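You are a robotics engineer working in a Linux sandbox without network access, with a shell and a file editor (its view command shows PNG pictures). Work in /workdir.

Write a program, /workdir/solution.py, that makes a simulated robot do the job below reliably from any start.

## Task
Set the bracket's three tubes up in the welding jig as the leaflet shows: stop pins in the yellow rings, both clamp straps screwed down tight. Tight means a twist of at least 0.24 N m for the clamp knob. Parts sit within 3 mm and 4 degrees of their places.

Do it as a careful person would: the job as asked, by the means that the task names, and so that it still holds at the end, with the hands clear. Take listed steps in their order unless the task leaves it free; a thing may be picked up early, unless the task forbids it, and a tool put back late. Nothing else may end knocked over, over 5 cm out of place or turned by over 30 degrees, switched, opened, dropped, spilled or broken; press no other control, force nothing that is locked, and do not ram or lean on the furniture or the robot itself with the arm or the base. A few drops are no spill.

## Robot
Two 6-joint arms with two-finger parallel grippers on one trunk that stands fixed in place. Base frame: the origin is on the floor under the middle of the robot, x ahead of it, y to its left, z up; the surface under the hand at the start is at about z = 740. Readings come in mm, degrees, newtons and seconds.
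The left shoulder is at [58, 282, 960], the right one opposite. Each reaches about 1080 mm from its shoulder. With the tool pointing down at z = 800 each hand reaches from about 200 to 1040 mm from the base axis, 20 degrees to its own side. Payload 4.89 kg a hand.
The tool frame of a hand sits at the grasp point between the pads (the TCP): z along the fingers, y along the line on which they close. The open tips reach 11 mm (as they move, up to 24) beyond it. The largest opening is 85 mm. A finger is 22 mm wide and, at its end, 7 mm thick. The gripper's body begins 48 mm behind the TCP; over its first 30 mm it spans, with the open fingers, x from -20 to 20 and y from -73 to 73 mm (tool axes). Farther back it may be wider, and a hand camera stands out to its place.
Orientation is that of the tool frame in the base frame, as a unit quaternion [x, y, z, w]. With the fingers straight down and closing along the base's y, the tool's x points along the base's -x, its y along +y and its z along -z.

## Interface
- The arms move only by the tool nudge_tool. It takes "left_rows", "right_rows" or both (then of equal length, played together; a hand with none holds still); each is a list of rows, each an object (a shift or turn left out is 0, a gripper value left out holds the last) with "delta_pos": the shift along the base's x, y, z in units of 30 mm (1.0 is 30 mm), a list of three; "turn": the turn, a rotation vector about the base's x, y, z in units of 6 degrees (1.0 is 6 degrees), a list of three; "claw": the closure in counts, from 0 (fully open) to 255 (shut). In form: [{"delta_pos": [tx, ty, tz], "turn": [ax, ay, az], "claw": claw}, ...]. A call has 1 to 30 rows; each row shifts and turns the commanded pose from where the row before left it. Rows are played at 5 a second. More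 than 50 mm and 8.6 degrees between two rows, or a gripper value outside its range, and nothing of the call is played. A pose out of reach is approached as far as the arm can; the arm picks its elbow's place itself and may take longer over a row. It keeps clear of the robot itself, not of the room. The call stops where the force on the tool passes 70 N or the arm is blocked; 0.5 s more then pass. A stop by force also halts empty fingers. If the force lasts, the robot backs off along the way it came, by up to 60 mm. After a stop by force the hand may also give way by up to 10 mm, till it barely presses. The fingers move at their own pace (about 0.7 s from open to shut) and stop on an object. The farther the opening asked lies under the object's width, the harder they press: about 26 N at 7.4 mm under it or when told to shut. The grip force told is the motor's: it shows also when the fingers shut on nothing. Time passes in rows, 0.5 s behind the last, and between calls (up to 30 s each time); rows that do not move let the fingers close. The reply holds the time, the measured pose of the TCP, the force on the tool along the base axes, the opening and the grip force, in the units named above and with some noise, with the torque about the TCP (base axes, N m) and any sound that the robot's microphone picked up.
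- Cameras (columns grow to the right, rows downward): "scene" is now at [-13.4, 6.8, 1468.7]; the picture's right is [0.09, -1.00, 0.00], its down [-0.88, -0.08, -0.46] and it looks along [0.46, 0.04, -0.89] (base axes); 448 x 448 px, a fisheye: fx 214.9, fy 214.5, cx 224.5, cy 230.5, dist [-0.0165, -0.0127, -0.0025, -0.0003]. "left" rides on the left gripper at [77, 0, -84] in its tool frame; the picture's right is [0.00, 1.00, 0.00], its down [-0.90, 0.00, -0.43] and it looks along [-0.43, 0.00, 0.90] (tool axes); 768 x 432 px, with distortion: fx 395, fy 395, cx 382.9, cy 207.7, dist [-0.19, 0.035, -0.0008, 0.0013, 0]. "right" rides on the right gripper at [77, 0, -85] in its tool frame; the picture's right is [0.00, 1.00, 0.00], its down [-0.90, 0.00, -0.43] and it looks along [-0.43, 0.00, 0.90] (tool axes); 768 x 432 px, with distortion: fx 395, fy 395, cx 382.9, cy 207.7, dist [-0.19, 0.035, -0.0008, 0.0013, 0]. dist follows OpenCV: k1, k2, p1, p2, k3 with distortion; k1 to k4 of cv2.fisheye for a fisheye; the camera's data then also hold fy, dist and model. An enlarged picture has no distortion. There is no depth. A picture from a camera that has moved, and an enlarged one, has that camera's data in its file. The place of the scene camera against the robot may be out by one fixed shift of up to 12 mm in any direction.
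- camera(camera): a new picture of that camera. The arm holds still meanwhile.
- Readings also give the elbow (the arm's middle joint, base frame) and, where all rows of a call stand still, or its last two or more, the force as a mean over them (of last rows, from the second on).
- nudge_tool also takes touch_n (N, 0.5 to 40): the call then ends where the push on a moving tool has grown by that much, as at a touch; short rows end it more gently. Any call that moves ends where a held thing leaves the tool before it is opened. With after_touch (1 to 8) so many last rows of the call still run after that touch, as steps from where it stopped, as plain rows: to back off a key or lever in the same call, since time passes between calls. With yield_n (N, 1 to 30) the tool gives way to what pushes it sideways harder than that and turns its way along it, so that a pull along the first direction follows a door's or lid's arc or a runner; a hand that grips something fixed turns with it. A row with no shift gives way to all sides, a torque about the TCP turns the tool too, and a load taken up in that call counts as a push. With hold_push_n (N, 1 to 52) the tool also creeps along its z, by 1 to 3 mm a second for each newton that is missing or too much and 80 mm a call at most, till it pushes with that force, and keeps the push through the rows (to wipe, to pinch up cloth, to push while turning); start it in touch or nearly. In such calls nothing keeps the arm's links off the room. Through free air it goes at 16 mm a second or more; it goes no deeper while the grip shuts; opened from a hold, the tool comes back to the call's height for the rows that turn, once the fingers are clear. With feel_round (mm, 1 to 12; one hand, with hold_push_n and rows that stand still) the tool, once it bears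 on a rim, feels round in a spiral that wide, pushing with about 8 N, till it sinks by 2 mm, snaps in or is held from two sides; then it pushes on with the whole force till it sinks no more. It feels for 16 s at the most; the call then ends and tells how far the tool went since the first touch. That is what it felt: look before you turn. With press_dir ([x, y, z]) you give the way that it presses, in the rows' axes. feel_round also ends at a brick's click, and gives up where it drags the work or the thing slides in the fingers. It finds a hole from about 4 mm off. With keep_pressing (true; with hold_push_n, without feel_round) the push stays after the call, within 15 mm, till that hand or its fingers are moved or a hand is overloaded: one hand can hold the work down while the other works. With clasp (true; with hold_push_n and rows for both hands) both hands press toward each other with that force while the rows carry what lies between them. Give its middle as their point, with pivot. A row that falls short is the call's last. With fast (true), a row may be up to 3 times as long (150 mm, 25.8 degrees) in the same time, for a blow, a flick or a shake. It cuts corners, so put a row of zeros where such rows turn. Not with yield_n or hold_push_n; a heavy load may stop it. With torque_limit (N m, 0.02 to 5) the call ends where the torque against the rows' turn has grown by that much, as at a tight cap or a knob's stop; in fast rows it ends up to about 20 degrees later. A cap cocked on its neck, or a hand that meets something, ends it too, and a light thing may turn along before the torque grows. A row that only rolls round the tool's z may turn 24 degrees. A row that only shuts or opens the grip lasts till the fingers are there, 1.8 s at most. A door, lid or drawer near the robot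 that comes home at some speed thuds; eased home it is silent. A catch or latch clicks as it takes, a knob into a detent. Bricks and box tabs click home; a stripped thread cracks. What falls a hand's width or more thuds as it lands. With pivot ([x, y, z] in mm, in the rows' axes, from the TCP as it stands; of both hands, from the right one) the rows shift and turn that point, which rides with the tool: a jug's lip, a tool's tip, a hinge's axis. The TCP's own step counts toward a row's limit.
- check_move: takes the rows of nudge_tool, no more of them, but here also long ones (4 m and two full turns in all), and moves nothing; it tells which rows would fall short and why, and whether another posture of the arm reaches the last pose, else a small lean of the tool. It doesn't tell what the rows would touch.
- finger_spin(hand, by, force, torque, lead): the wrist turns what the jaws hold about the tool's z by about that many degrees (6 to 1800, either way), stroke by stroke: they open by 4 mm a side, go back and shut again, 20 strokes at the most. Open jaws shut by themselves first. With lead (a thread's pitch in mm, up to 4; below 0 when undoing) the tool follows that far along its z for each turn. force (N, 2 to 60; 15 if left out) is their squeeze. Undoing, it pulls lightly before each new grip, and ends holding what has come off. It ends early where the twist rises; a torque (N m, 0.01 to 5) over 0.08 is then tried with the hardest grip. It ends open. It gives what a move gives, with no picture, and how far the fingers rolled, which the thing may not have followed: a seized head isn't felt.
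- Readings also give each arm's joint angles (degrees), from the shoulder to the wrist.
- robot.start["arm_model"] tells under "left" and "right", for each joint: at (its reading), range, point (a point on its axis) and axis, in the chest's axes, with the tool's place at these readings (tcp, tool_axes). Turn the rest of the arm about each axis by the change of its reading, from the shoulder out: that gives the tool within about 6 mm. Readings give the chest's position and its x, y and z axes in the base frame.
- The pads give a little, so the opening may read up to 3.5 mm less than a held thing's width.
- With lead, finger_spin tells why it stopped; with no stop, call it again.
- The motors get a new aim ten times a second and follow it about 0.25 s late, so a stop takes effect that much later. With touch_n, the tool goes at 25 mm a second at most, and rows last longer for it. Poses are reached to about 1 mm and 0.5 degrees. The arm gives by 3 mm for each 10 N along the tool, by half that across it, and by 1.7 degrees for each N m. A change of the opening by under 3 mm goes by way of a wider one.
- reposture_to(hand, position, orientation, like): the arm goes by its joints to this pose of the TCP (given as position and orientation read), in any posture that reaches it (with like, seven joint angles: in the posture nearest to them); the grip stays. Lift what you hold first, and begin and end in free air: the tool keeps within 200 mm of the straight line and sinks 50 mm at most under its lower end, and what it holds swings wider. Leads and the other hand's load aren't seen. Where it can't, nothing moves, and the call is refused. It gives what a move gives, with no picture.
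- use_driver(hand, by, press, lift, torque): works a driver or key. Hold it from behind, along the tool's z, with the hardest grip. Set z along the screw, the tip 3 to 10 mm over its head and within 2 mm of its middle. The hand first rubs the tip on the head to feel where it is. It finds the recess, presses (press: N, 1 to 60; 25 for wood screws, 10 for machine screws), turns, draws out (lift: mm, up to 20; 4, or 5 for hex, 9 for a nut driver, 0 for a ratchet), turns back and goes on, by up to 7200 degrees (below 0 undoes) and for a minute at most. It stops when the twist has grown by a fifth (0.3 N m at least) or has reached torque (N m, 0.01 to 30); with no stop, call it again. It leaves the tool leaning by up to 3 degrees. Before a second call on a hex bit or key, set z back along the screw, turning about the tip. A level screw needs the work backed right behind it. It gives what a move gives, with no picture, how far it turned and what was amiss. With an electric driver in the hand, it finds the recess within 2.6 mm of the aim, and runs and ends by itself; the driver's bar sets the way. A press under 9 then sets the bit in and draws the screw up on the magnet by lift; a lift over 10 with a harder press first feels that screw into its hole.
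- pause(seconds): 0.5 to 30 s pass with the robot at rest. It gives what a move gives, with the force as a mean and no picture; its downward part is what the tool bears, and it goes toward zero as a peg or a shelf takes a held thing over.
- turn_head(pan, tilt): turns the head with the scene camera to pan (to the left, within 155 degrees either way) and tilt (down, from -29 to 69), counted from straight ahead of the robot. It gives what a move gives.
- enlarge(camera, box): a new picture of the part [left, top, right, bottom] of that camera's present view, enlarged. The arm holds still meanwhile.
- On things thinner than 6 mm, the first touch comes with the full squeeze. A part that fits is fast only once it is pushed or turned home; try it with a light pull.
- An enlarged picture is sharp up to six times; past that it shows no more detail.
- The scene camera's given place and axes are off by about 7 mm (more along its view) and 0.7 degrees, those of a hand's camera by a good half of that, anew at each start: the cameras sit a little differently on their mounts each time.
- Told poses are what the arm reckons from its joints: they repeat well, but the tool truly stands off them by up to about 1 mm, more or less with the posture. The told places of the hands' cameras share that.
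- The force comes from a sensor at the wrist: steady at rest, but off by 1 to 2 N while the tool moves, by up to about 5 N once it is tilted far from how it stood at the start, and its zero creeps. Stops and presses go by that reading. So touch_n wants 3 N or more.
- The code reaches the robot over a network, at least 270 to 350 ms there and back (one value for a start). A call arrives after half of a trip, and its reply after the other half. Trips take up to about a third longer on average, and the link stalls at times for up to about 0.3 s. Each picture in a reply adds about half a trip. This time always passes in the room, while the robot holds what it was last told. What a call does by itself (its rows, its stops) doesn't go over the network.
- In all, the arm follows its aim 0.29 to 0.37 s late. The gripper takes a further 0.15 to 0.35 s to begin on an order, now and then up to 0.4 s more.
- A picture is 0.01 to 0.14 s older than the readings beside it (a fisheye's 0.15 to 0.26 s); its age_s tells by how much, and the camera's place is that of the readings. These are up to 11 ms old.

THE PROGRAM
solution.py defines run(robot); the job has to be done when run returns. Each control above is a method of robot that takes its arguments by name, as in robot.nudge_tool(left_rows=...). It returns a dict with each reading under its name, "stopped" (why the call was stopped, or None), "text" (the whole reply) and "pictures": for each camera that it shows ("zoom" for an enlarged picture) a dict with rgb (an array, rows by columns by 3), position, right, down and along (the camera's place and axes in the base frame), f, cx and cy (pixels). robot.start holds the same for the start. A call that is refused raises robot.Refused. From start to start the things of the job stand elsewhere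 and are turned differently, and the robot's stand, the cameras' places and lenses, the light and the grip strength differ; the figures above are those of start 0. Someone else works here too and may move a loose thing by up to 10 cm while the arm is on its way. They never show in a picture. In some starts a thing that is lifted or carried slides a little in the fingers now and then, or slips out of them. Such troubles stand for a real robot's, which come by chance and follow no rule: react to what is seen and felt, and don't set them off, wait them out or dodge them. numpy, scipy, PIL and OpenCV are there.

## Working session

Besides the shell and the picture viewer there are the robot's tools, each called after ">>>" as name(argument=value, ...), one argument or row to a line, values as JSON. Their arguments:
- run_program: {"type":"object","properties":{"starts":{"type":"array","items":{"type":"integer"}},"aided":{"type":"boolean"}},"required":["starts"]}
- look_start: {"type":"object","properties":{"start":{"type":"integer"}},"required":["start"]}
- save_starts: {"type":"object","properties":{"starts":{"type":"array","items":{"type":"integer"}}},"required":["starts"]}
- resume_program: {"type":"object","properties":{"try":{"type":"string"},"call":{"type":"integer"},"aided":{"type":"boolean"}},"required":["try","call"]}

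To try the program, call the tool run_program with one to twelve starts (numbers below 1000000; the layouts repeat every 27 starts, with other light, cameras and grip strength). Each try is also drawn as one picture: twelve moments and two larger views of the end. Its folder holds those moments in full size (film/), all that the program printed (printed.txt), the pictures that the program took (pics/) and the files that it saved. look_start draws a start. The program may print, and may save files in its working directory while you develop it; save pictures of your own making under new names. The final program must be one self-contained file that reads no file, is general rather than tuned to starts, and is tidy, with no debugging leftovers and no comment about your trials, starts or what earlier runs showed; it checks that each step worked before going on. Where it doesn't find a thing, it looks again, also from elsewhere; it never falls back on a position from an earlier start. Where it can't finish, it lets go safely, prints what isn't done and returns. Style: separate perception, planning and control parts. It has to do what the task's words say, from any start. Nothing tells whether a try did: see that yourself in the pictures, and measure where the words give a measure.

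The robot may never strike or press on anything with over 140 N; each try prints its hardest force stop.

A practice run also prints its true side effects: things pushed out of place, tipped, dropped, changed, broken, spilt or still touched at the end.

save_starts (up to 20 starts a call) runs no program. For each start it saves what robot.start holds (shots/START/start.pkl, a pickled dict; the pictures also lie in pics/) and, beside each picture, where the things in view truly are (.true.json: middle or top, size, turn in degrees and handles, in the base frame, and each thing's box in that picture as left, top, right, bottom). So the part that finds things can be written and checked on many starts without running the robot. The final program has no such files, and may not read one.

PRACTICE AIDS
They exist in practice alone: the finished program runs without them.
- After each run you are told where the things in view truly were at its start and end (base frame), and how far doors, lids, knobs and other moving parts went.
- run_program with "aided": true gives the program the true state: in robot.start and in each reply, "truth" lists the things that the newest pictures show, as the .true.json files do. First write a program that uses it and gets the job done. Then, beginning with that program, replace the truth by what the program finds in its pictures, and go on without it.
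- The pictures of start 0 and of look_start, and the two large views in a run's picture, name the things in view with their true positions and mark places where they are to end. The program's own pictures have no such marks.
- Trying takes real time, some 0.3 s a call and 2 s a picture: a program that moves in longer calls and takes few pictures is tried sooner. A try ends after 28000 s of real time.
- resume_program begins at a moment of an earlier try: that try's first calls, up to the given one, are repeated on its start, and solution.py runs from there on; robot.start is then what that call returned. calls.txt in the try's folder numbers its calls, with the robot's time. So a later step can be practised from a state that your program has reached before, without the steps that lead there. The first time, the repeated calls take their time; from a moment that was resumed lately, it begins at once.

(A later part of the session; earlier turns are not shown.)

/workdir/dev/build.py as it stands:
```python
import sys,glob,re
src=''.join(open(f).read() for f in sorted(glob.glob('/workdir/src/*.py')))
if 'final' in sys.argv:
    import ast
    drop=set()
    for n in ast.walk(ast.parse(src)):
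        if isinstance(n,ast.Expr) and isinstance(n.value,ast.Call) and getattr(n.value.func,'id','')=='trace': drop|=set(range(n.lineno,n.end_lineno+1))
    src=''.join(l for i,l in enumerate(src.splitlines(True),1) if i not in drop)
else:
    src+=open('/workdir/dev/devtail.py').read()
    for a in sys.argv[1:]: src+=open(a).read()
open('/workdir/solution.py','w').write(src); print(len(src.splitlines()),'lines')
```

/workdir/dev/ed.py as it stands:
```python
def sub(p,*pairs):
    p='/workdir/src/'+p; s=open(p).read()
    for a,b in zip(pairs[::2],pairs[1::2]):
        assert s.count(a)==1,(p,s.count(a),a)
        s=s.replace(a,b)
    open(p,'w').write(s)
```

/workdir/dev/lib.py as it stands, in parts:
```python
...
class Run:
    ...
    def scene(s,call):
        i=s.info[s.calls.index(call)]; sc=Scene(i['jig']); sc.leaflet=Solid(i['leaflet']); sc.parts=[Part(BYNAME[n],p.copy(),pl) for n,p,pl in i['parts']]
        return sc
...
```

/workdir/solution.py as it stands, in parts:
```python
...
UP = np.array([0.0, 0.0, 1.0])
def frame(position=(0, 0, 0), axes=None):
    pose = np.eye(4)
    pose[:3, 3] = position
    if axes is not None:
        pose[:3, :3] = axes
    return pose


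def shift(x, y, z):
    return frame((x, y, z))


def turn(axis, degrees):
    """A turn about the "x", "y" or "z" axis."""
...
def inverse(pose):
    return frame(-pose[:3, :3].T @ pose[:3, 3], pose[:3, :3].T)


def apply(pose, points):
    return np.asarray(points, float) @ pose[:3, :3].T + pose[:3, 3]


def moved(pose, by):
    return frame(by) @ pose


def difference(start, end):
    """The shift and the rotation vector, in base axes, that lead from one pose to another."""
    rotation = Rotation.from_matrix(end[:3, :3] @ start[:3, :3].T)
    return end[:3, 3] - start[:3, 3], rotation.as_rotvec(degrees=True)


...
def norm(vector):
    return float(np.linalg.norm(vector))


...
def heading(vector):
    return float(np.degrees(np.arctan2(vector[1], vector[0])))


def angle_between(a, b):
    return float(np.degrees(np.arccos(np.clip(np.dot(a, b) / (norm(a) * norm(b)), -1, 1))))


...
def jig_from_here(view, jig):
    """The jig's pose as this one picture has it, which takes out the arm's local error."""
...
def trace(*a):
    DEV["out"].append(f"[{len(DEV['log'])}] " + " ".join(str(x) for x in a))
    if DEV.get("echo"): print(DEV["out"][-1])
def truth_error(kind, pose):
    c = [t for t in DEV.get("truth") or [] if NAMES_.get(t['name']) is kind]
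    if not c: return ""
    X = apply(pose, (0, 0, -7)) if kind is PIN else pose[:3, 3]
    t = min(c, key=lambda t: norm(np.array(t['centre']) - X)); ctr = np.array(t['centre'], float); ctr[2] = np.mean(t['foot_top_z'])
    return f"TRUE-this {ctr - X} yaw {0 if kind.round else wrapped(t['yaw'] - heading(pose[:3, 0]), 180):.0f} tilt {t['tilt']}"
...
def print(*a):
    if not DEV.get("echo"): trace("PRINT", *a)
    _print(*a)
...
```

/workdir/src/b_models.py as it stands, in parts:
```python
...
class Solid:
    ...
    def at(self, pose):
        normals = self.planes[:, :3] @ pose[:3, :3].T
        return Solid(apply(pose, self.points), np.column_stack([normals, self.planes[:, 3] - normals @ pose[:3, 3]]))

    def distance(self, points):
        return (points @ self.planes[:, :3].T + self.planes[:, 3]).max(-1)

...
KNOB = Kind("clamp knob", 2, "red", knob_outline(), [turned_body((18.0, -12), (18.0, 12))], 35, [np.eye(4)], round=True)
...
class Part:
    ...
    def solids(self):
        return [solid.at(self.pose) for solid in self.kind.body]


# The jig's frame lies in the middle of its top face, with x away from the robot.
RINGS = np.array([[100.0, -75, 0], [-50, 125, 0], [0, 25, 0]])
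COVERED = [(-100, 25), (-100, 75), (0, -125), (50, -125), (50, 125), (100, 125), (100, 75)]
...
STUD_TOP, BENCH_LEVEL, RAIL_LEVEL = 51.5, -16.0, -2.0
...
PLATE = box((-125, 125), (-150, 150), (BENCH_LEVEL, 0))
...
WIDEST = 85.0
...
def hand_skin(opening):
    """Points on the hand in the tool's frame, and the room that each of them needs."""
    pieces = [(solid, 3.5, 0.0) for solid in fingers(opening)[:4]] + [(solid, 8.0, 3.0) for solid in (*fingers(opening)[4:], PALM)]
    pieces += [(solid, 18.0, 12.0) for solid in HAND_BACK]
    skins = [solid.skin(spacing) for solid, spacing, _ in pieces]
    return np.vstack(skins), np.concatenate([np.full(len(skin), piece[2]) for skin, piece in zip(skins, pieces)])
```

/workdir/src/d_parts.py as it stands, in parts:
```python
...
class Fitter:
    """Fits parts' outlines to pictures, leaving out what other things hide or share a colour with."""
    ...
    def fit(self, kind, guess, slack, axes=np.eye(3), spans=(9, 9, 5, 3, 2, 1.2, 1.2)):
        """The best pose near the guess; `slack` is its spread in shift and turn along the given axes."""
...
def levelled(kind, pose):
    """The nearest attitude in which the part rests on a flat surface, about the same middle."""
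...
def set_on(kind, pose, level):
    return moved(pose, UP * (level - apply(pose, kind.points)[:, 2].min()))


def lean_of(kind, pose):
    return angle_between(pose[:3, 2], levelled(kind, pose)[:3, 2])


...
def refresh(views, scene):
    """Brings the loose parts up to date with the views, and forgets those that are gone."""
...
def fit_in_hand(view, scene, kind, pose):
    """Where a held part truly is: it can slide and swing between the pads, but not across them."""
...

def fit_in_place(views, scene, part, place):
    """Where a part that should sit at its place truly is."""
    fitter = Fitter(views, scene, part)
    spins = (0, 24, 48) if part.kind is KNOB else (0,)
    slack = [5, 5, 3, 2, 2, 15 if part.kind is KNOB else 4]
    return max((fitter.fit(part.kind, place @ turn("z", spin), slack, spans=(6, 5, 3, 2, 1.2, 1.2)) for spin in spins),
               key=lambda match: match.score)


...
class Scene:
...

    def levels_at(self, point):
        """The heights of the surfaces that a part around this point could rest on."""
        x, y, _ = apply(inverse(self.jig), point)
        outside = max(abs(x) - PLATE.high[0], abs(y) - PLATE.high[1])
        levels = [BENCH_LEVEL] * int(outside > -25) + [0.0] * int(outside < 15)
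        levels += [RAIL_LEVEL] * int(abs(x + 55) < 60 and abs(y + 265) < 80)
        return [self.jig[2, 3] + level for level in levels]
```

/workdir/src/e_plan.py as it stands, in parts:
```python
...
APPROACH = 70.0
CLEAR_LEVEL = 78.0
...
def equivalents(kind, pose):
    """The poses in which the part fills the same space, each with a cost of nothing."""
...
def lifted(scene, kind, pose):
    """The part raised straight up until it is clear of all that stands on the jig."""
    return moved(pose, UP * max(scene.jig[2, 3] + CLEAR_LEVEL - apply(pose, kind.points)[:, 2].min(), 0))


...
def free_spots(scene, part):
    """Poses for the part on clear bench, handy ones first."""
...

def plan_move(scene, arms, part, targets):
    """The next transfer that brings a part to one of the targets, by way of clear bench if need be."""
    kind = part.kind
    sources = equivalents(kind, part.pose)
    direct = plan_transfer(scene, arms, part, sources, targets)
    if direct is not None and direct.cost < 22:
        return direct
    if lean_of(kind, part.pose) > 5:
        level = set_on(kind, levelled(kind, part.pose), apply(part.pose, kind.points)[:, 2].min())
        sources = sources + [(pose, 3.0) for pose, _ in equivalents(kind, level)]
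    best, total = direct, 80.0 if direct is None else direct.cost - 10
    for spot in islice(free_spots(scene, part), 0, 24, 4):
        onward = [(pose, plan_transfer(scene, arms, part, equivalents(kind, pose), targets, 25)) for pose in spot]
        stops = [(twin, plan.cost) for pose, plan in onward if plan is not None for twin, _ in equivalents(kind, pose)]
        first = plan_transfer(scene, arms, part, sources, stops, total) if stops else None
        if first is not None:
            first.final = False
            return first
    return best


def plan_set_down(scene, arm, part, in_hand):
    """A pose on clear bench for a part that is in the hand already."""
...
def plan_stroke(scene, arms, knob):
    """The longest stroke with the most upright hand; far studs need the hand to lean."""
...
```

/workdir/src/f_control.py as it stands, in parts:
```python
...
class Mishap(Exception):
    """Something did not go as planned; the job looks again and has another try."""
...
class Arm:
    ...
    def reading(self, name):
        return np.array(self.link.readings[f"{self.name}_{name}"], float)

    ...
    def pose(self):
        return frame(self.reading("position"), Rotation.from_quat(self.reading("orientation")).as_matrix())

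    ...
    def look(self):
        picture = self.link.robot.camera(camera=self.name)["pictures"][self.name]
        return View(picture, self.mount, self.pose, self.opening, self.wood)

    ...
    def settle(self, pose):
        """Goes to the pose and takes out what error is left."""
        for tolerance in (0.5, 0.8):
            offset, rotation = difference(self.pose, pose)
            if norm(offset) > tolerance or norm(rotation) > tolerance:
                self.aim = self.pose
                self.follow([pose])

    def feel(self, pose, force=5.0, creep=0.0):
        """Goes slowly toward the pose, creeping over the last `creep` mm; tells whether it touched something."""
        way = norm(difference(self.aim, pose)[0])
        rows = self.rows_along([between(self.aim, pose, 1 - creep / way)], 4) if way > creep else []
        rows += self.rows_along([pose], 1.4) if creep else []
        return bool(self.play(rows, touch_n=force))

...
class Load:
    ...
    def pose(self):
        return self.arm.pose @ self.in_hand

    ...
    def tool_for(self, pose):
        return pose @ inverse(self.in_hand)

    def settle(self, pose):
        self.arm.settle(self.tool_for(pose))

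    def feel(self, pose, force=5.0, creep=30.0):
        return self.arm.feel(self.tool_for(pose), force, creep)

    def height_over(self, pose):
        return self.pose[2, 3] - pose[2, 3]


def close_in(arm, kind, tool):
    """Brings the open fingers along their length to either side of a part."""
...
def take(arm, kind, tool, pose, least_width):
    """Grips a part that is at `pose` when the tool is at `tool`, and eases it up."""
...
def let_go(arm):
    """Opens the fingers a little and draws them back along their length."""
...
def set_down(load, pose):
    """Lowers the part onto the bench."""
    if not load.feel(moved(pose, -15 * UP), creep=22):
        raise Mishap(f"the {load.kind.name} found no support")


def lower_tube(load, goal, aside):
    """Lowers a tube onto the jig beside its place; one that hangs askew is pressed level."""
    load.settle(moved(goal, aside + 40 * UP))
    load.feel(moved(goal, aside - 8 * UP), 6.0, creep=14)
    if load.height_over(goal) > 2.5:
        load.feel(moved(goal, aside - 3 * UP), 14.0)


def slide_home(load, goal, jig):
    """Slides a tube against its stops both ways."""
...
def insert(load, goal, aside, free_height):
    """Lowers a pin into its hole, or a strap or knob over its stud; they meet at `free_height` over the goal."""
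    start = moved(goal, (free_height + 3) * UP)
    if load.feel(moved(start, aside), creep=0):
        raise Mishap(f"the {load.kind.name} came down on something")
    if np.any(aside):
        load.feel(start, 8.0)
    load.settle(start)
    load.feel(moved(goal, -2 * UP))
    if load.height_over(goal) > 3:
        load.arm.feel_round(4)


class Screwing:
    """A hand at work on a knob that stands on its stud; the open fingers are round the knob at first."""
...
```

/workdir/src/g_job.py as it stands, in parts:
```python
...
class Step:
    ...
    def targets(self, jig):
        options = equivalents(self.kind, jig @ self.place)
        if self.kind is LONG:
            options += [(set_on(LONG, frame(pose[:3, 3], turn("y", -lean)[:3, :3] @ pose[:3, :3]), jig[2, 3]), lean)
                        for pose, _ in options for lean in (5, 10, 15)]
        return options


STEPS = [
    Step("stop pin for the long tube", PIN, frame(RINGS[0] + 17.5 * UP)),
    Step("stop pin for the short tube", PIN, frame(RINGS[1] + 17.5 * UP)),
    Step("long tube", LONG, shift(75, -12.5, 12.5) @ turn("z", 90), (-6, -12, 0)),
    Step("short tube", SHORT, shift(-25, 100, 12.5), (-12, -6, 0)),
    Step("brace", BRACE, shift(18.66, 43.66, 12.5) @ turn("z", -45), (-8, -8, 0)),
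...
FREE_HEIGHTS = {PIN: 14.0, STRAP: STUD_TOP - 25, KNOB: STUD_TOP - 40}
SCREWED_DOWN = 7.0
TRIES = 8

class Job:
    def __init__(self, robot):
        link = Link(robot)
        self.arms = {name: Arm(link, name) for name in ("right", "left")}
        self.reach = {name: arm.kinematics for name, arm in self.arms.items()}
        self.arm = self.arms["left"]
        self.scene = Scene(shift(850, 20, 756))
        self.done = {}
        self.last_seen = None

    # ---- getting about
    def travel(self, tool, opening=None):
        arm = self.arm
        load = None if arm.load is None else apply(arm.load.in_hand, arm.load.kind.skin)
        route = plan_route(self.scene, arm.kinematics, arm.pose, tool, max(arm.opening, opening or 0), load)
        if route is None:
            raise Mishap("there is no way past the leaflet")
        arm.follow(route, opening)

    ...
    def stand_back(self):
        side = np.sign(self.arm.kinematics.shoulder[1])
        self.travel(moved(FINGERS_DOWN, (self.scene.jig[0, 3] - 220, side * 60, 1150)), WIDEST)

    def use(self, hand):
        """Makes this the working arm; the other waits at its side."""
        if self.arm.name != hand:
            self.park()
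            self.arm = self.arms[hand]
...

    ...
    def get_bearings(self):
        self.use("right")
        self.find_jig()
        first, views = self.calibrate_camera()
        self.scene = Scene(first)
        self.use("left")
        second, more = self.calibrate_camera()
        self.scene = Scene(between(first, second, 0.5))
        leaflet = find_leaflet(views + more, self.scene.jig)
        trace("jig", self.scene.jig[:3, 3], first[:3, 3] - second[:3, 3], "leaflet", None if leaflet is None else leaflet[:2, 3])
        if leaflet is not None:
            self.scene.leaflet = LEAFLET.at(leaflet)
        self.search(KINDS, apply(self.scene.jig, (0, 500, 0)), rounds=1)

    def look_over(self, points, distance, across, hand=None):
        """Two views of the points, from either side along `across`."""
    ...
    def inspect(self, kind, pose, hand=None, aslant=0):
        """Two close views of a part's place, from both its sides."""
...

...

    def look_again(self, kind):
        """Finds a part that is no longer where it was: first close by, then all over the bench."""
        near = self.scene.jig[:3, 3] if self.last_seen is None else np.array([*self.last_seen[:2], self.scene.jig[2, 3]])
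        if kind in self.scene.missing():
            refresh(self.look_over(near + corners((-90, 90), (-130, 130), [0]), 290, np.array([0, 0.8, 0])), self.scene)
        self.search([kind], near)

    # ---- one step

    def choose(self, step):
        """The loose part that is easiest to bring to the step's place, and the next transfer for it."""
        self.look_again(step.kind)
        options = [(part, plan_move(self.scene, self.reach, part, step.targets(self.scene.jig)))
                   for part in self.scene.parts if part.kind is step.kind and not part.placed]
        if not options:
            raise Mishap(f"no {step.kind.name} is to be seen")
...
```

```bash
cd /workdir; cat > /tmp/e.py <<'EOF'
exec(open('dev/ed.py').read())
sub('f_control.py','(free_height + 3) * UP','(free_height + 6) * UP','''    load.feel(moved(goal, -2 * UP))
''','''    load.feel(moved(goal, -2 * UP), creep=40)
''')
s=open('src/g_job.py').read()
a=s.index('    # ---- one step')
s=s[:a]+'''    def see_load(self):
        """Looks where the held part truly is, for it may have slid in the fingers; returns the view."""
        load, view = self.arm.load, self.arm.look()
        match = fit_in_hand(view, self.scene, load.kind, load.pose)
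        trace("in hand", match.good, round(match.share, 2), *(np.round(v, 1) for v in difference(load.pose, match.pose)), "jig", jig_from_here(view, self.scene.jig)[:3, 3] - self.scene.jig[:3, 3], truth_error(load.kind, match.pose))
        if match.good:
            load.pose = match.pose
        return view

    def sits(self, part):
        """Whether the pictures show a placed part where it should be; a second pair of them has to confirm a no."""
        return any(is_in_place(self.inspect(part.kind, part.pose, aslant=aslant), self.scene, part) for aslant in (0, 50))

    # ---- handling a part

    def choose(self, parts, targets):
        """Of the loose parts, the one that is easiest to bring to its targets, and the hand for it."""
        plans = {part: plan_move(self.scene, self.reach, part, targets(part)) for part in parts}
        costs = {part: plan.cost + 10 * (not plan.final) + 2 * (plan.hand != self.arm.name)
                 for part, plan in plans.items() if plan is not None}
        part = min(parts, key=lambda part: costs.get(part, np.inf))
        return part, plans[part].hand if part in costs else None

    def pick(self, parts, targets):
        """Takes one of the parts in hand; returns where it is to go, and whether that is one of its targets."""
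        part, hand = self.choose(parts, targets)
        self.last_seen = part.centre
        refresh(self.inspect(part.kind, part.pose, hand), self.scene)
        if part not in self.scene.parts:
            raise Mishap(f"the {part.kind.name} is no longer where it was")
        plan = plan_move(self.scene, self.reach, part, targets(part))
        if plan is None:
            raise Mishap(f"there is no way to grip the {part.kind.name}")
        arm, tool = self.use(plan.hand), plan.source @ plan.hold
        self.travel(tool @ shift(0, 0, -APPROACH), plan.opening)
        match = Fitter([arm.look()], self.scene, part).fit(part.kind, part.pose, [3, 3, 0.5, 0.01, 0.01, 3])
        trace("pick", part.kind.name, part.centre, round(lean_of(part.kind, part.pose)), plan.hand, plan.final, round(plan.cost, 1),
              "tilt", round(angle_between(tool[:3, 2], -UP)), "corr", match.pose[:3, 3] - part.centre, round(match.share, 2), truth_error(part.kind, match.pose))
        if not match.good or norm(match.pose[:3, 3] - part.centre) > 5:
            raise Mishap(f"the {part.kind.name} has been moved")
        target, tool = plan.target @ inverse(plan.source) @ part.pose, match.pose @ inverse(part.pose) @ tool
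        close_in(arm, part.kind, tool)
        close = Fitter([arm.look()], self.scene, part).fit(part.kind, match.pose, [2, 2, 0.5, 0.01, 0.01, 2])
        trace("close", close.good, round(close.share, 2), close.seen, close.pose[:3, 3] - match.pose[:3, 3])
        if close.share < 0.45:
            raise Mishap(f"the {part.kind.name} has been moved")
        self.scene.parts.remove(part)
        take(arm, part.kind, tool, match.pose, part.kind.width - 4 if plan.final else 5)
        return target, plan.final

    def place(self, step, target):
        load, aside = self.arm.load, self.scene.jig[:3, :3] @ step.aside
        self.travel(load.tool_for(lifted(self.scene, step.kind, moved(target, aside))))
        jig = jig_from_here(self.see_load(), self.scene.jig)
        goal = jig @ inverse(self.scene.jig) @ target
        if step.kind.round:
            goal = frame(goal[:3, 3]) @ turn("z", heading(load.pose[:3, 0]))
        load.settle(lifted(self.scene, step.kind, moved(goal, aside)))
        if step.kind in FREE_HEIGHTS:
            insert(load, goal, aside, FREE_HEIGHTS[step.kind])
        else:
            lower_tube(load, goal, aside)
        if load.height_over(goal) > 3:
            self.see_load()
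        if load.height_over(goal) > 4.5:
            raise Mishap(f"the {step.kind.name} stuck {load.height_over(goal):.0f} mm over its seat")
        if step.kind not in FREE_HEIGHTS:
            slide_home(load, goal, jig)
        trace("placed", load.pose[:3, 3] - goal[:3, 3], self.arm.reading("wrist_force"))
        let_go(self.arm)

    def put_aside(self, pose):
        load = self.arm.load
        self.travel(load.tool_for(lifted(self.scene, load.kind, pose)))
        set_down(load, pose)
        rest = set_on(load.kind, levelled(load.kind, load.pose), self.scene.jig[2, 3] + BENCH_LEVEL)
        self.scene.parts.append(Part(load.kind, rest))
        let_go(self.arm)

    def tighten(self, knob):
        stroke = plan_stroke(self.scene, self.reach, knob)
        if stroke is None:
            raise Mishap("neither hand can turn the knob")
        arm = self.use(stroke.hand)
        hold = turn("z", (stroke.first + stroke.last) / 2) @ stroke.hold
        self.travel(frame(knob.centre) @ hold @ shift(0, 0, -APPROACH), KNOB.width + 11)
        centre = apply(jig_from_here(arm.look(), self.scene.jig) @ inverse(self.scene.jig), knob.centre)
        close_in(arm, KNOB, frame(centre) @ hold)
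        Screwing(arm, stroke, centre).tighten()
        let_go(arm)

    def recover(self):
        """Gets the working hand empty and clear of things, whatever it was doing."""
        arm, load = self.arm, self.arm.load
        if load is not None:
            self.last_seen = load.pose[:3, 3]
        if load is not None and load.held and not arm.feel(moved(arm.pose, 30 * UP), 15.0):
            spot = plan_set_down(self.scene, arm.kinematics, Part(load.kind, load.pose), load.in_hand)
            if spot is not None:
                self.put_aside(spot)
                return
            arm.feel(moved(arm.pose, -150 * UP))
        if load is not None or apply(arm.pose, hand_skin(WIDEST)[0])[:, 2].min() < self.scene.jig[2, 3] + CLEAR_LEVEL - 20:
            let_go(arm)

    # ---- the steps

    def fetch(self, step):
        """Makes the next move that brings a part to the step's place; returns the part once it sits there."""
        self.look_again(step.kind)
        strays = self.scene.strays()
        in_the_way = [part for part in strays if part.kind is not step.kind]
        if in_the_way:
            self.put_aside(self.pick(in_the_way, partial(spare_places, self.scene))[0])
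            return None
        parts = strays or [part for part in self.scene.parts if part.kind is step.kind and not part.placed]
        if not parts:
            raise Mishap(f"no {step.kind.name} is to be seen")
        target, final = self.pick(parts, lambda part: step.targets(self.scene.jig))
        if not final:
            self.put_aside(target)
            return None
        self.place(step, target)
        part = Part(step.kind, self.scene.jig @ step.place, placed=True)
        self.scene.parts.append(part)
        self.last_seen = part.centre
        if not self.sits(part):
            self.scene.parts.remove(part)
            raise Mishap(f"the {step.name} does not sit in its place")
        return part

    def do(self, step):
        """Works on the step, and tells whether it is done."""
        if step in self.done:
            return True
        part = next((part for part in self.scene.parts if part.placed and part not in self.done.values()), None)
        part = part or self.fetch(step)
        if part is None:
            return False
        if step.kind is KNOB:
            self.tighten(part)
            part.pose = moved(self.scene.jig @ step.place, -SCREWED_DOWN * UP)
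            if not self.sits(part):
                raise Mishap(f"the {step.name} is tight but not down on its strap")
        self.done[step] = part
        return True

    def resting_on(self, step):
        """The step, and the later ones whose parts would have to come out with its part."""
        steps = [step]
        for later in STEPS[STEPS.index(step) + 1:]:
            if later in self.done and any(self.done[later].touches(self.done[earlier]) for earlier in steps):
                steps.append(later)
        return steps

    def review(self):
        """Looks over the whole jig, and takes back the steps whose parts have been disturbed."""
        views = self.look_over(apply(self.scene.jig, PLATE.points), 300, np.array([0, 0.7, 0]))
        for step in STEPS:
            if step in self.done and not is_in_place(views, self.scene, self.done[step]) and not self.sits(self.done[step]):
                print(f"Trouble: the {step.name} has been disturbed.")
                self.last_seen, steps = self.done[step].centre, self.resting_on(step)
                if any(later.kind is KNOB for later in steps):
                    self.amiss.add(step)
                else:
                    for later in steps:
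                        self.done.pop(later).placed = False
        return True

    def attempt(self, action, *arguments):
        """Repeats an action, clearing up after each mishap, until it tells that it is done or the tries are used up."""
        for _ in range(TRIES):
            try:
                if self.upset:
                    self.recover()
                    self.upset = False
                if action(*arguments):
                    return True
            except Mishap as mishap:
                print(f"Trouble: {mishap}.")
                self.upset = True
        return False

    def carry_out(self, steps):
        """Does the steps in their order until a review finds them all done."""
        for _ in range(3):
            if not all(self.attempt(self.do, step) for step in steps) or not self.attempt(self.review):
                break
            if all(step in self.done for step in steps):
                return True
        return False

    def run(self):
        if self.attempt(self.get_bearings) and self.carry_out([step for step in STEPS if step.kind is not KNOB]):
            self.carry_out(STEPS)
        self.attempt(self.stand_back)
        undone = [step.name for step in STEPS if step not in self.done or step in self.amiss]
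        print("Not done: " + ", ".join(undone) + "." if undone else "The bracket is set up and both knobs are tight.")


def run(robot):
    Job(robot).run()
'''
open('src/g_job.py','w').write(s)
sub('g_job.py','TRIES = 8','TRIES = 12','''        self.done = {}
        self.last_seen = None
''','''        self.done, self.amiss = {}, set()
        self.last_seen, self.upset = None, False
''','''side * 60, 1150)), WIDEST)
''','''side * 60, 1150)), WIDEST)
        return True
''','''(0, 500, 0)), rounds=1)
''','''(0, 500, 0)), rounds=1)
        return True
''','''        if step in self.done:
            return True
''','''        if step in self.done:
            return True
        trace("==", step.name, self.arm.link.readings["clock"])
''')
sub('b_models.py','''        return [solid.at(self.pose) for solid in self.kind.body]
''','''        return [solid.at(self.pose) for solid in self.kind.body]

    def touches(self, other):
        return any(solid.distance(apply(self.pose, self.kind.skin)).min() < 3 for solid in other.solids())
''')
sub('d_parts.py','''def fit_in_place(views, scene, part, place):
    """Where a part that should sit at its place truly is."""
    fitter = Fitter(views, scene, part)
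    spins = (0, 24, 48) if part.kind is KNOB else (0,)
    slack = [5, 5, 3, 2, 2, 15 if part.kind is KNOB else 4]
    return max((fitter.fit(part.kind, place @ turn("z", spin), slack, spans=(6, 5, 3, 2, 1.2, 1.2)) for spin in spins),
               key=lambda match: match.score)
''','''def is_in_place(views, scene, part):
    """Whether the views show a placed part where it should be."""
    fitter = Fitter(views, scene, part)
    spins = (0, 24, 48) if part.kind is KNOB else (0,)
    slack = [5, 5, 3, 2, 2, 15 if part.kind is KNOB else 4]
    match = max((fitter.fit(part.kind, part.pose @ turn("z", spin), slack, spans=(6, 5, 3, 2, 1.2, 1.2)) for spin in spins),
                key=lambda match: match.score)
    offset, rotation = difference(part.pose, match.pose)
    trace("sits", part.kind.name, match.good, round(match.share, 2), offset, rotation, truth_error(part.kind, part.pose))
    return (match.good and norm(offset[:2]) < 2.6 and abs(offset[2]) < 3.5
            and norm(rotation[:2]) < 6 and (part.kind.round or abs(rotation[2]) < 3))
''','''    def levels_at(self, point):''','''    def strays(self):
        """The loose parts that lie on the jig."""
        def on_jig(part):
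            return (np.abs(apply(inverse(self.jig) @ part.pose, part.kind.skin)[:, :2]) < PLATE.high[:2] - 12).all(1).any()

        return [part for part in self.parts if not part.placed and on_jig(part)]

    def levels_at(self, point):''','''        return [self.jig[2, 3] + level for level in levels]''','''        levels += [25.0] * any(part.placed and part.kind.colour == "steel" and part.solids()[0].distance(point) < 30
                               for part in self.parts)
        return [self.jig[2, 3] + level for level in levels]''')
sub('e_plan.py','''def plan_move(scene, arms, part, targets):''','''def spare_places(scene, part):
    """Targets for a part that only has to get out of the way."""
    return [option for spot in islice(free_spots(scene, part), 0, 24, 4) for pose in spot for option in equivalents(part.kind, pose)]


def plan_move(scene, arms, part, targets):''')
EOF
python /tmp/e.py; python dev/build.py; python -m pyflakes solution.py 2>&1 | head
```

```text
1897 lines
python3.13: No module named pyflakes
```

```bash
cd /workdir; sed -i 's/self\.upset/self.troubled/g' src/g_job.py; python dev/build.py; python -c "import ast;ast.parse(open('solution.py').read())"
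```

```text
1897 lines
```

>>> run_program(
  starts=[3,5,8,10,14,21,24,26],
  aided=true,
)

```text
start 3: the program ran to its end; ended at 1192 s after 429 calls; force stops 0; side effects: none; picture: runs/020_start3/film.png
truly, at the start (base frame, mm): long leg tube middle [741.0, 256.0, 752.0], turned -14.0 degrees; short leg tube middle [864.0, 423.0, 752.0], turned 6.0 degrees; mitred brace middle [710.0, 351.0, 752.0], turned 4.0 degrees; stop pin middle [850.0, -339.0, 764.0], turned -75.0 degrees; stop pin middle [1054.0, -368.0, 764.0], turned 134.0 degrees; stop pin middle [676.0, -192.0, 764.0], turned -95.0 degrees; clamp strap middle [767.0, -191.0, 744.0], turned -4.0 degrees; clamp strap middle [757.0, -295.0, 758.0], turned -7.0 degrees; clamp knob middle [761.0, -439.0, 752.0], turned 70.0 degrees; clamp knob middle [621.0, -114.0, 752.0], turned -9.0 degrees
truly, at the end (base frame, mm): long leg tube middle [888.0, -13.0, 768.0], turned -90.0 degrees; short leg tube middle [788.0, 100.0, 768.0], turned 0.0 degrees; mitred brace middle [831.0, 43.0, 768.0], turned -45.0 degrees; stop pin middle [913.0, -75.0, 766.0], turned -51.0 degrees; stop pin middle [813.0, 25.0, 766.0], turned -170.0 degrees; stop pin middle [763.0, 125.0, 766.0], turned -76.0 degrees; clamp strap middle [728.0, 62.0, 785.0], turned 90.0 degrees; clamp strap middle [851.0, -106.0, 785.0], turned 0.0 degrees; clamp knob middle [728.0, 62.0, 801.0], turned 66.0 degrees; clamp knob middle [850.0, -107.0, 801.0], turned -47.0 degrees
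The bracket is set up and both knobs are tight.

start 5: the program ran to its end; ended at 1214 s after 438 calls; force stops 0; side effects: none; picture: runs/020_start5/film.png
truly, at the start (base frame, mm): long leg tube middle [789.0, 269.0, 752.0], turned 9.0 degrees; short leg tube middle [878.0, 454.0, 752.0], turned -172.0 degrees; mitred brace middle [829.0, 349.0, 752.0], turned -2.0 degrees; stop pin middle [1093.0, -279.0, 764.0], turned 89.0 degrees; stop pin middle [1004.0, -180.0, 764.0], turned 101.0 degrees; stop pin middle [816.0, -338.0, 764.0], turned 151.0 degrees; clamp strap middle [723.0, -140.0, 744.0], turned 9.0 degrees; clamp strap middle [763.0, -289.0, 744.0], turned 3.0 degrees; clamp knob middle [672.0, -197.0, 752.0], turned 169.0 degrees; clamp knob middle [658.0, -276.0, 752.0], turned 39.0 degrees
truly, at the end (base frame, mm): long leg tube middle [888.0, 37.0, 768.0], turned -90.0 degrees; short leg tube middle [788.0, 150.0, 768.0], turned 180.0 degrees; mitred brace middle [831.0, 93.0, 768.0], turned -45.0 degrees; stop pin middle [814.0, 75.0, 766.0], turned 124.0 degrees; stop pin middle [763.0, 175.0, 766.0], turned 134.0 degrees; stop pin middle [913.0, -26.0, 766.0], turned 165.0 degrees; clamp strap middle [728.0, 112.0, 785.0], turned -90.0 degrees; clamp strap middle [851.0, -58.0, 785.0], turned 0.0 degrees; clamp knob middle [850.0, -57.0, 801.0], turned 148.0 degrees; clamp knob middle [728.0, 112.0, 801.0], turned 27.0 degrees
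The bracket is set up and both knobs are tight.

start 8: the program ran to its end; ended at 1330 s after 507 calls; force stops 0; side effects: none; picture: runs/020_start8/film.png
truly, at the start (base frame, mm): long leg tube middle [819.0, 319.0, 752.0], turned -166.0 degrees; short leg tube middle [1017.0, 505.0, 752.0], turned 160.0 degrees; mitred brace middle [759.0, 414.0, 752.0], turned -164.0 degrees; stop pin middle [829.0, -279.0, 764.0], turned -72.0 degrees; stop pin middle [807.0, -347.0, 764.0], turned -18.0 degrees; stop pin middle [892.0, -276.0, 764.0], turned 53.0 degrees; clamp strap middle [812.0, -124.0, 758.0], turned -3.0 degrees; clamp strap middle [808.0, -195.0, 758.0], turned 0.0 degrees; clamp knob middle [714.0, -169.0, 752.0], turned -114.0 degrees; clamp knob middle [837.0, -72.0, 752.0], turned -101.0 degrees
truly, at the end (base frame, mm): long leg tube middle [938.0, 87.0, 768.0], turned 90.0 degrees; short leg tube middle [838.0, 200.0, 768.0], turned 180.0 degrees; mitred brace middle [881.0, 143.0, 768.0], turned -45.0 degrees; stop pin middle [813.0, 225.0, 766.0], turned -19.0 degrees; stop pin middle [863.0, 124.0, 766.0], turned 28.0 degrees; stop pin middle [963.0, 25.0, 766.0], turned 74.0 degrees; clamp strap middle [899.0, -7.0, 785.0], turned 2.0 degrees; clamp strap middle [778.0, 162.0, 785.0], turned 90.0 degrees; clamp knob middle [901.0, -7.0, 801.0], turned -140.0 degrees; clamp knob middle [778.0, 162.0, 801.0], turned 174.0 degrees
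The bracket is set up and both knobs are tight.

start 10: the program ran to its end; ended at 1000 s after 338 calls; force stops 0; side effects: none; picture: runs/020_start10/film.png
truly, at the start (base frame, mm): long leg tube middle [835.0, 158.0, 752.0], turned 171.0 degrees; short leg tube middle [918.0, 375.0, 752.0], turned -36.0 degrees; mitred brace middle [836.0, 234.0, 752.0], turned -5.0 degrees; stop pin middle [873.0, -386.0, 764.0], turned 70.0 degrees; stop pin middle [737.0, -445.0, 764.0], turned -154.0 degrees; stop pin middle [672.0, -284.0, 764.0], turned 161.0 degrees; clamp strap middle [758.0, -285.0, 758.0], turned 0.0 degrees; clamp strap middle [762.0, -378.0, 752.0], turned 0.0 degrees; clamp knob middle [654.0, -486.0, 752.0], turned -116.0 degrees; clamp knob middle [767.0, -237.0, 752.0], turned 171.0 degrees
truly, at the end (base frame, mm): long leg tube middle [888.0, -63.0, 768.0], turned -90.0 degrees; short leg tube middle [788.0, 50.0, 768.0], turned 0.0 degrees; mitred brace middle [831.0, -6.0, 768.0], turned -44.0 degrees; stop pin middle [813.0, -25.0, 766.0], turned 112.0 degrees; stop pin middle [914.0, -125.0, 766.0], turned -122.0 degrees; stop pin middle [763.0, 75.0, 766.0], turned -152.0 degrees; clamp strap middle [849.0, -156.0, 785.0], turned 0.0 degrees; clamp strap middle [762.0, -379.0, 752.0], turned 0.0 degrees; clamp knob middle [654.0, -486.0, 752.0], turned -116.0 degrees; clamp knob middle [767.0, -237.0, 752.0], turned 171.0 degrees
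Trouble: the clamp strap slipped out of the fingers.
Trouble: the clamp strap is no longer where it was.
Trouble: the clamp strap is no longer where it was.
Trouble: the clamp strap is no longer where it was.
Trouble: the clamp strap is no longer where it was.
Trouble: the clamp strap is no longer where it was.
Trouble: the clamp strap is no longer where it was.
Trouble: the clamp strap is no longer where it was.
Trouble: the clamp strap is no longer where it was.
Trouble: the clamp strap is no longer where it was.
Trouble: the clamp strap is no longer where it was.
Trouble: the clamp strap is no longer where it was.
Not done: strap on the short tube, knob on the long tube's strap, knob on the short tube's strap.

start 14: the program ran to its end; ended at 1387 s after 501 calls; force stops 0; side effects: none; picture: runs/020_start14/film.png
truly, at the start (base frame, mm): long leg tube middle [862.0, 262.0, 752.0], turned -3.0 degrees; short leg tube middle [729.0, 471.0, 752.0], turned -122.0 degrees; mitred brace middle [912.0, 340.0, 752.0], turned 162.0 degrees; stop pin middle [687.0, -32.0, 752.0], turned 86.0 degrees; stop pin middle [714.0, -214.0, 764.0], turned 34.0 degrees; stop pin middle [919.0, -143.0, 764.0], turned -176.0 degrees; clamp strap middle [808.0, -185.0, 758.0], turned 0.0 degrees; clamp strap middle [845.0, -290.0, 744.0], turned -22.0 degrees; clamp knob middle [861.0, -383.0, 752.0], turned -45.0 degrees; clamp knob middle [794.0, -386.0, 752.0], turned -9.0 degrees
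truly, at the end (base frame, mm): long leg tube middle [938.0, 37.0, 768.0], turned -90.0 degrees; short leg tube middle [838.0, 150.0, 768.0], turned 180.0 degrees; mitred brace middle [881.0, 93.0, 768.0], turned -45.0 degrees; stop pin middle [863.0, 75.0, 766.0], turned -70.0 degrees; stop pin middle [813.0, 176.0, 766.0], turned 56.0 degrees; stop pin middle [963.0, -25.0, 766.0], turned -158.0 degrees; clamp strap middle [901.0, -56.0, 785.0], turned 0.0 degrees; clamp strap middle [779.0, 113.0, 785.0], turned -90.0 degrees; clamp knob middle [901.0, -57.0, 801.0], turned -55.0 degrees; clamp knob middle [778.0, 113.0, 801.0], turned -6.0 degrees
The bracket is set up and both knobs are tight.

start 21: the program ran to its end; ended at 1203 s after 430 calls; force stops 0; side effects: none; picture: runs/020_start21/film.png
truly, at the start (base frame, mm): long leg tube middle [745.0, 224.0, 752.0], turned -176.0 degrees; short leg tube middle [981.0, 417.0, 752.0], turned -21.0 degrees; mitred brace middle [744.0, 328.0, 752.0], turned -17.0 degrees; stop pin middle [983.0, -280.0, 764.0], turned -85.0 degrees; stop pin middle [771.0, -183.0, 764.0], turned 149.0 degrees; stop pin middle [844.0, -229.0, 764.0], turned 123.0 degrees; clamp strap middle [754.0, -238.0, 758.0], turned -9.0 degrees; clamp strap middle [693.0, -308.0, 753.0], turned -25.0 degrees; clamp knob middle [1038.0, -277.0, 752.0], turned 140.0 degrees; clamp knob middle [757.0, -382.0, 752.0], turned -115.0 degrees
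truly, at the end (base frame, mm): long leg tube middle [888.0, -13.0, 768.0], turned 90.0 degrees; short leg tube middle [788.0, 100.0, 768.0], turned -1.0 degrees; mitred brace middle [831.0, 43.0, 768.0], turned -45.0 degrees; stop pin middle [913.0, -75.0, 766.0], turned -76.0 degrees; stop pin middle [814.0, 25.0, 766.0], turned -171.0 degrees; stop pin middle [763.0, 125.0, 766.0], turned 148.0 degrees; clamp strap middle [728.0, 62.0, 785.0], turned 90.0 degrees; clamp strap middle [850.0, -107.0, 785.0], turned 0.0 degrees; clamp knob middle [728.0, 62.0, 801.0], turned 123.0 degrees; clamp knob middle [850.0, -107.0, 801.0], turned -120.0 degrees
The bracket is set up and both knobs are tight.

start 24: the program ran to its end; ended at 1031 s after 365 calls; force stops 0; side effects: none; picture: runs/020_start24/film.png
truly, at the start (base frame, mm): long leg tube middle [885.0, 184.0, 752.0], turned 179.0 degrees; short leg tube middle [810.0, 342.0, 752.0], turned -13.0 degrees; mitred brace middle [765.0, 260.0, 752.0], turned 13.0 degrees; stop pin middle [724.0, -271.0, 764.0], turned -7.0 degrees; stop pin middle [807.0, -428.0, 764.0], turned 122.0 degrees; stop pin middle [986.0, -227.0, 764.0], turned -118.0 degrees; clamp strap middle [808.0, -289.0, 758.0], turned -2.0 degrees; clamp strap middle [743.0, -378.0, 751.0], turned -6.0 degrees; clamp knob middle [747.0, -463.0, 752.0], turned 98.0 degrees; clamp knob middle [1114.0, -299.0, 752.0], turned -40.0 degrees
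truly, at the end (base frame, mm): long leg tube middle [938.0, -63.0, 768.0], turned -90.0 degrees; short leg tube middle [838.0, 50.0, 768.0], turned 0.0 degrees; mitred brace middle [882.0, -7.0, 768.0], turned -45.0 degrees; stop pin middle [963.0, -126.0, 766.0], turned 7.0 degrees; stop pin middle [813.0, 75.0, 766.0], turned 168.0 degrees; stop pin middle [863.0, -26.0, 766.0], turned -82.0 degrees; clamp strap middle [900.0, -157.0, 785.0], turned 0.0 degrees; clamp strap middle [722.0, -350.0, 752.0], turned 83.0 degrees; clamp knob middle [747.0, -463.0, 752.0], turned 98.0 degrees; clamp knob middle [1114.0, -299.0, 752.0], turned -40.0 degrees
Trouble: the clamp strap is no longer where it was.
Trouble: there is no way to grip the clamp strap.
Trouble: there is no way to grip the clamp strap.
Trouble: there is no way to grip the clamp strap.
Trouble: the clamp strap is no longer where it was.
Trouble: there is no way to grip the clamp strap.
Trouble: the clamp strap is no longer where it was.
Trouble: there is no way to grip the clamp strap.
Not done: strap on the short tube, knob on the long tube's strap, knob on the short tube's strap.

start 26: the program ran to its end; ended at 1300 s after 482 calls; force stops 0; side effects: none; picture: runs/020_start26/film.png
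truly, at the start (base frame, mm): long leg tube middle [776.0, 262.0, 752.0], turned 14.0 degrees; short leg tube middle [879.0, 447.0, 752.0], turned -32.0 degrees; mitred brace middle [869.0, 349.0, 752.0], turned -9.0 degrees; stop pin middle [834.0, -413.0, 764.0], turned -57.0 degrees; stop pin middle [702.0, -150.0, 764.0], turned -47.0 degrees; stop pin middle [1051.0, -333.0, 764.0], turned 63.0 degrees; clamp strap middle [809.0, -178.0, 758.0], turned 9.0 degrees; clamp strap middle [812.0, -259.0, 758.0], turned 7.0 degrees; clamp knob middle [770.0, -324.0, 752.0], turned 84.0 degrees; clamp knob middle [986.0, -118.0, 752.0], turned 12.0 degrees
truly, at the end (base frame, mm): long leg tube middle [938.0, 37.0, 768.0], turned -90.0 degrees; short leg tube middle [838.0, 150.0, 768.0], turned 0.0 degrees; mitred brace middle [881.0, 93.0, 768.0], turned -44.0 degrees; stop pin middle [963.0, -25.0, 766.0], turned -25.0 degrees; stop pin middle [813.0, 175.0, 766.0], turned -15.0 degrees; stop pin middle [863.0, 74.0, 766.0], turned 114.0 degrees; clamp strap middle [778.0, 112.0, 785.0], turned 90.0 degrees; clamp strap middle [902.0, -56.0, 785.0], turned 0.0 degrees; clamp knob middle [900.0, -57.0, 801.0], turned 79.0 degrees; clamp knob middle [778.0, 112.0, 801.0], turned -58.0 degrees
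The bracket is set up and both knobs are tight.
```

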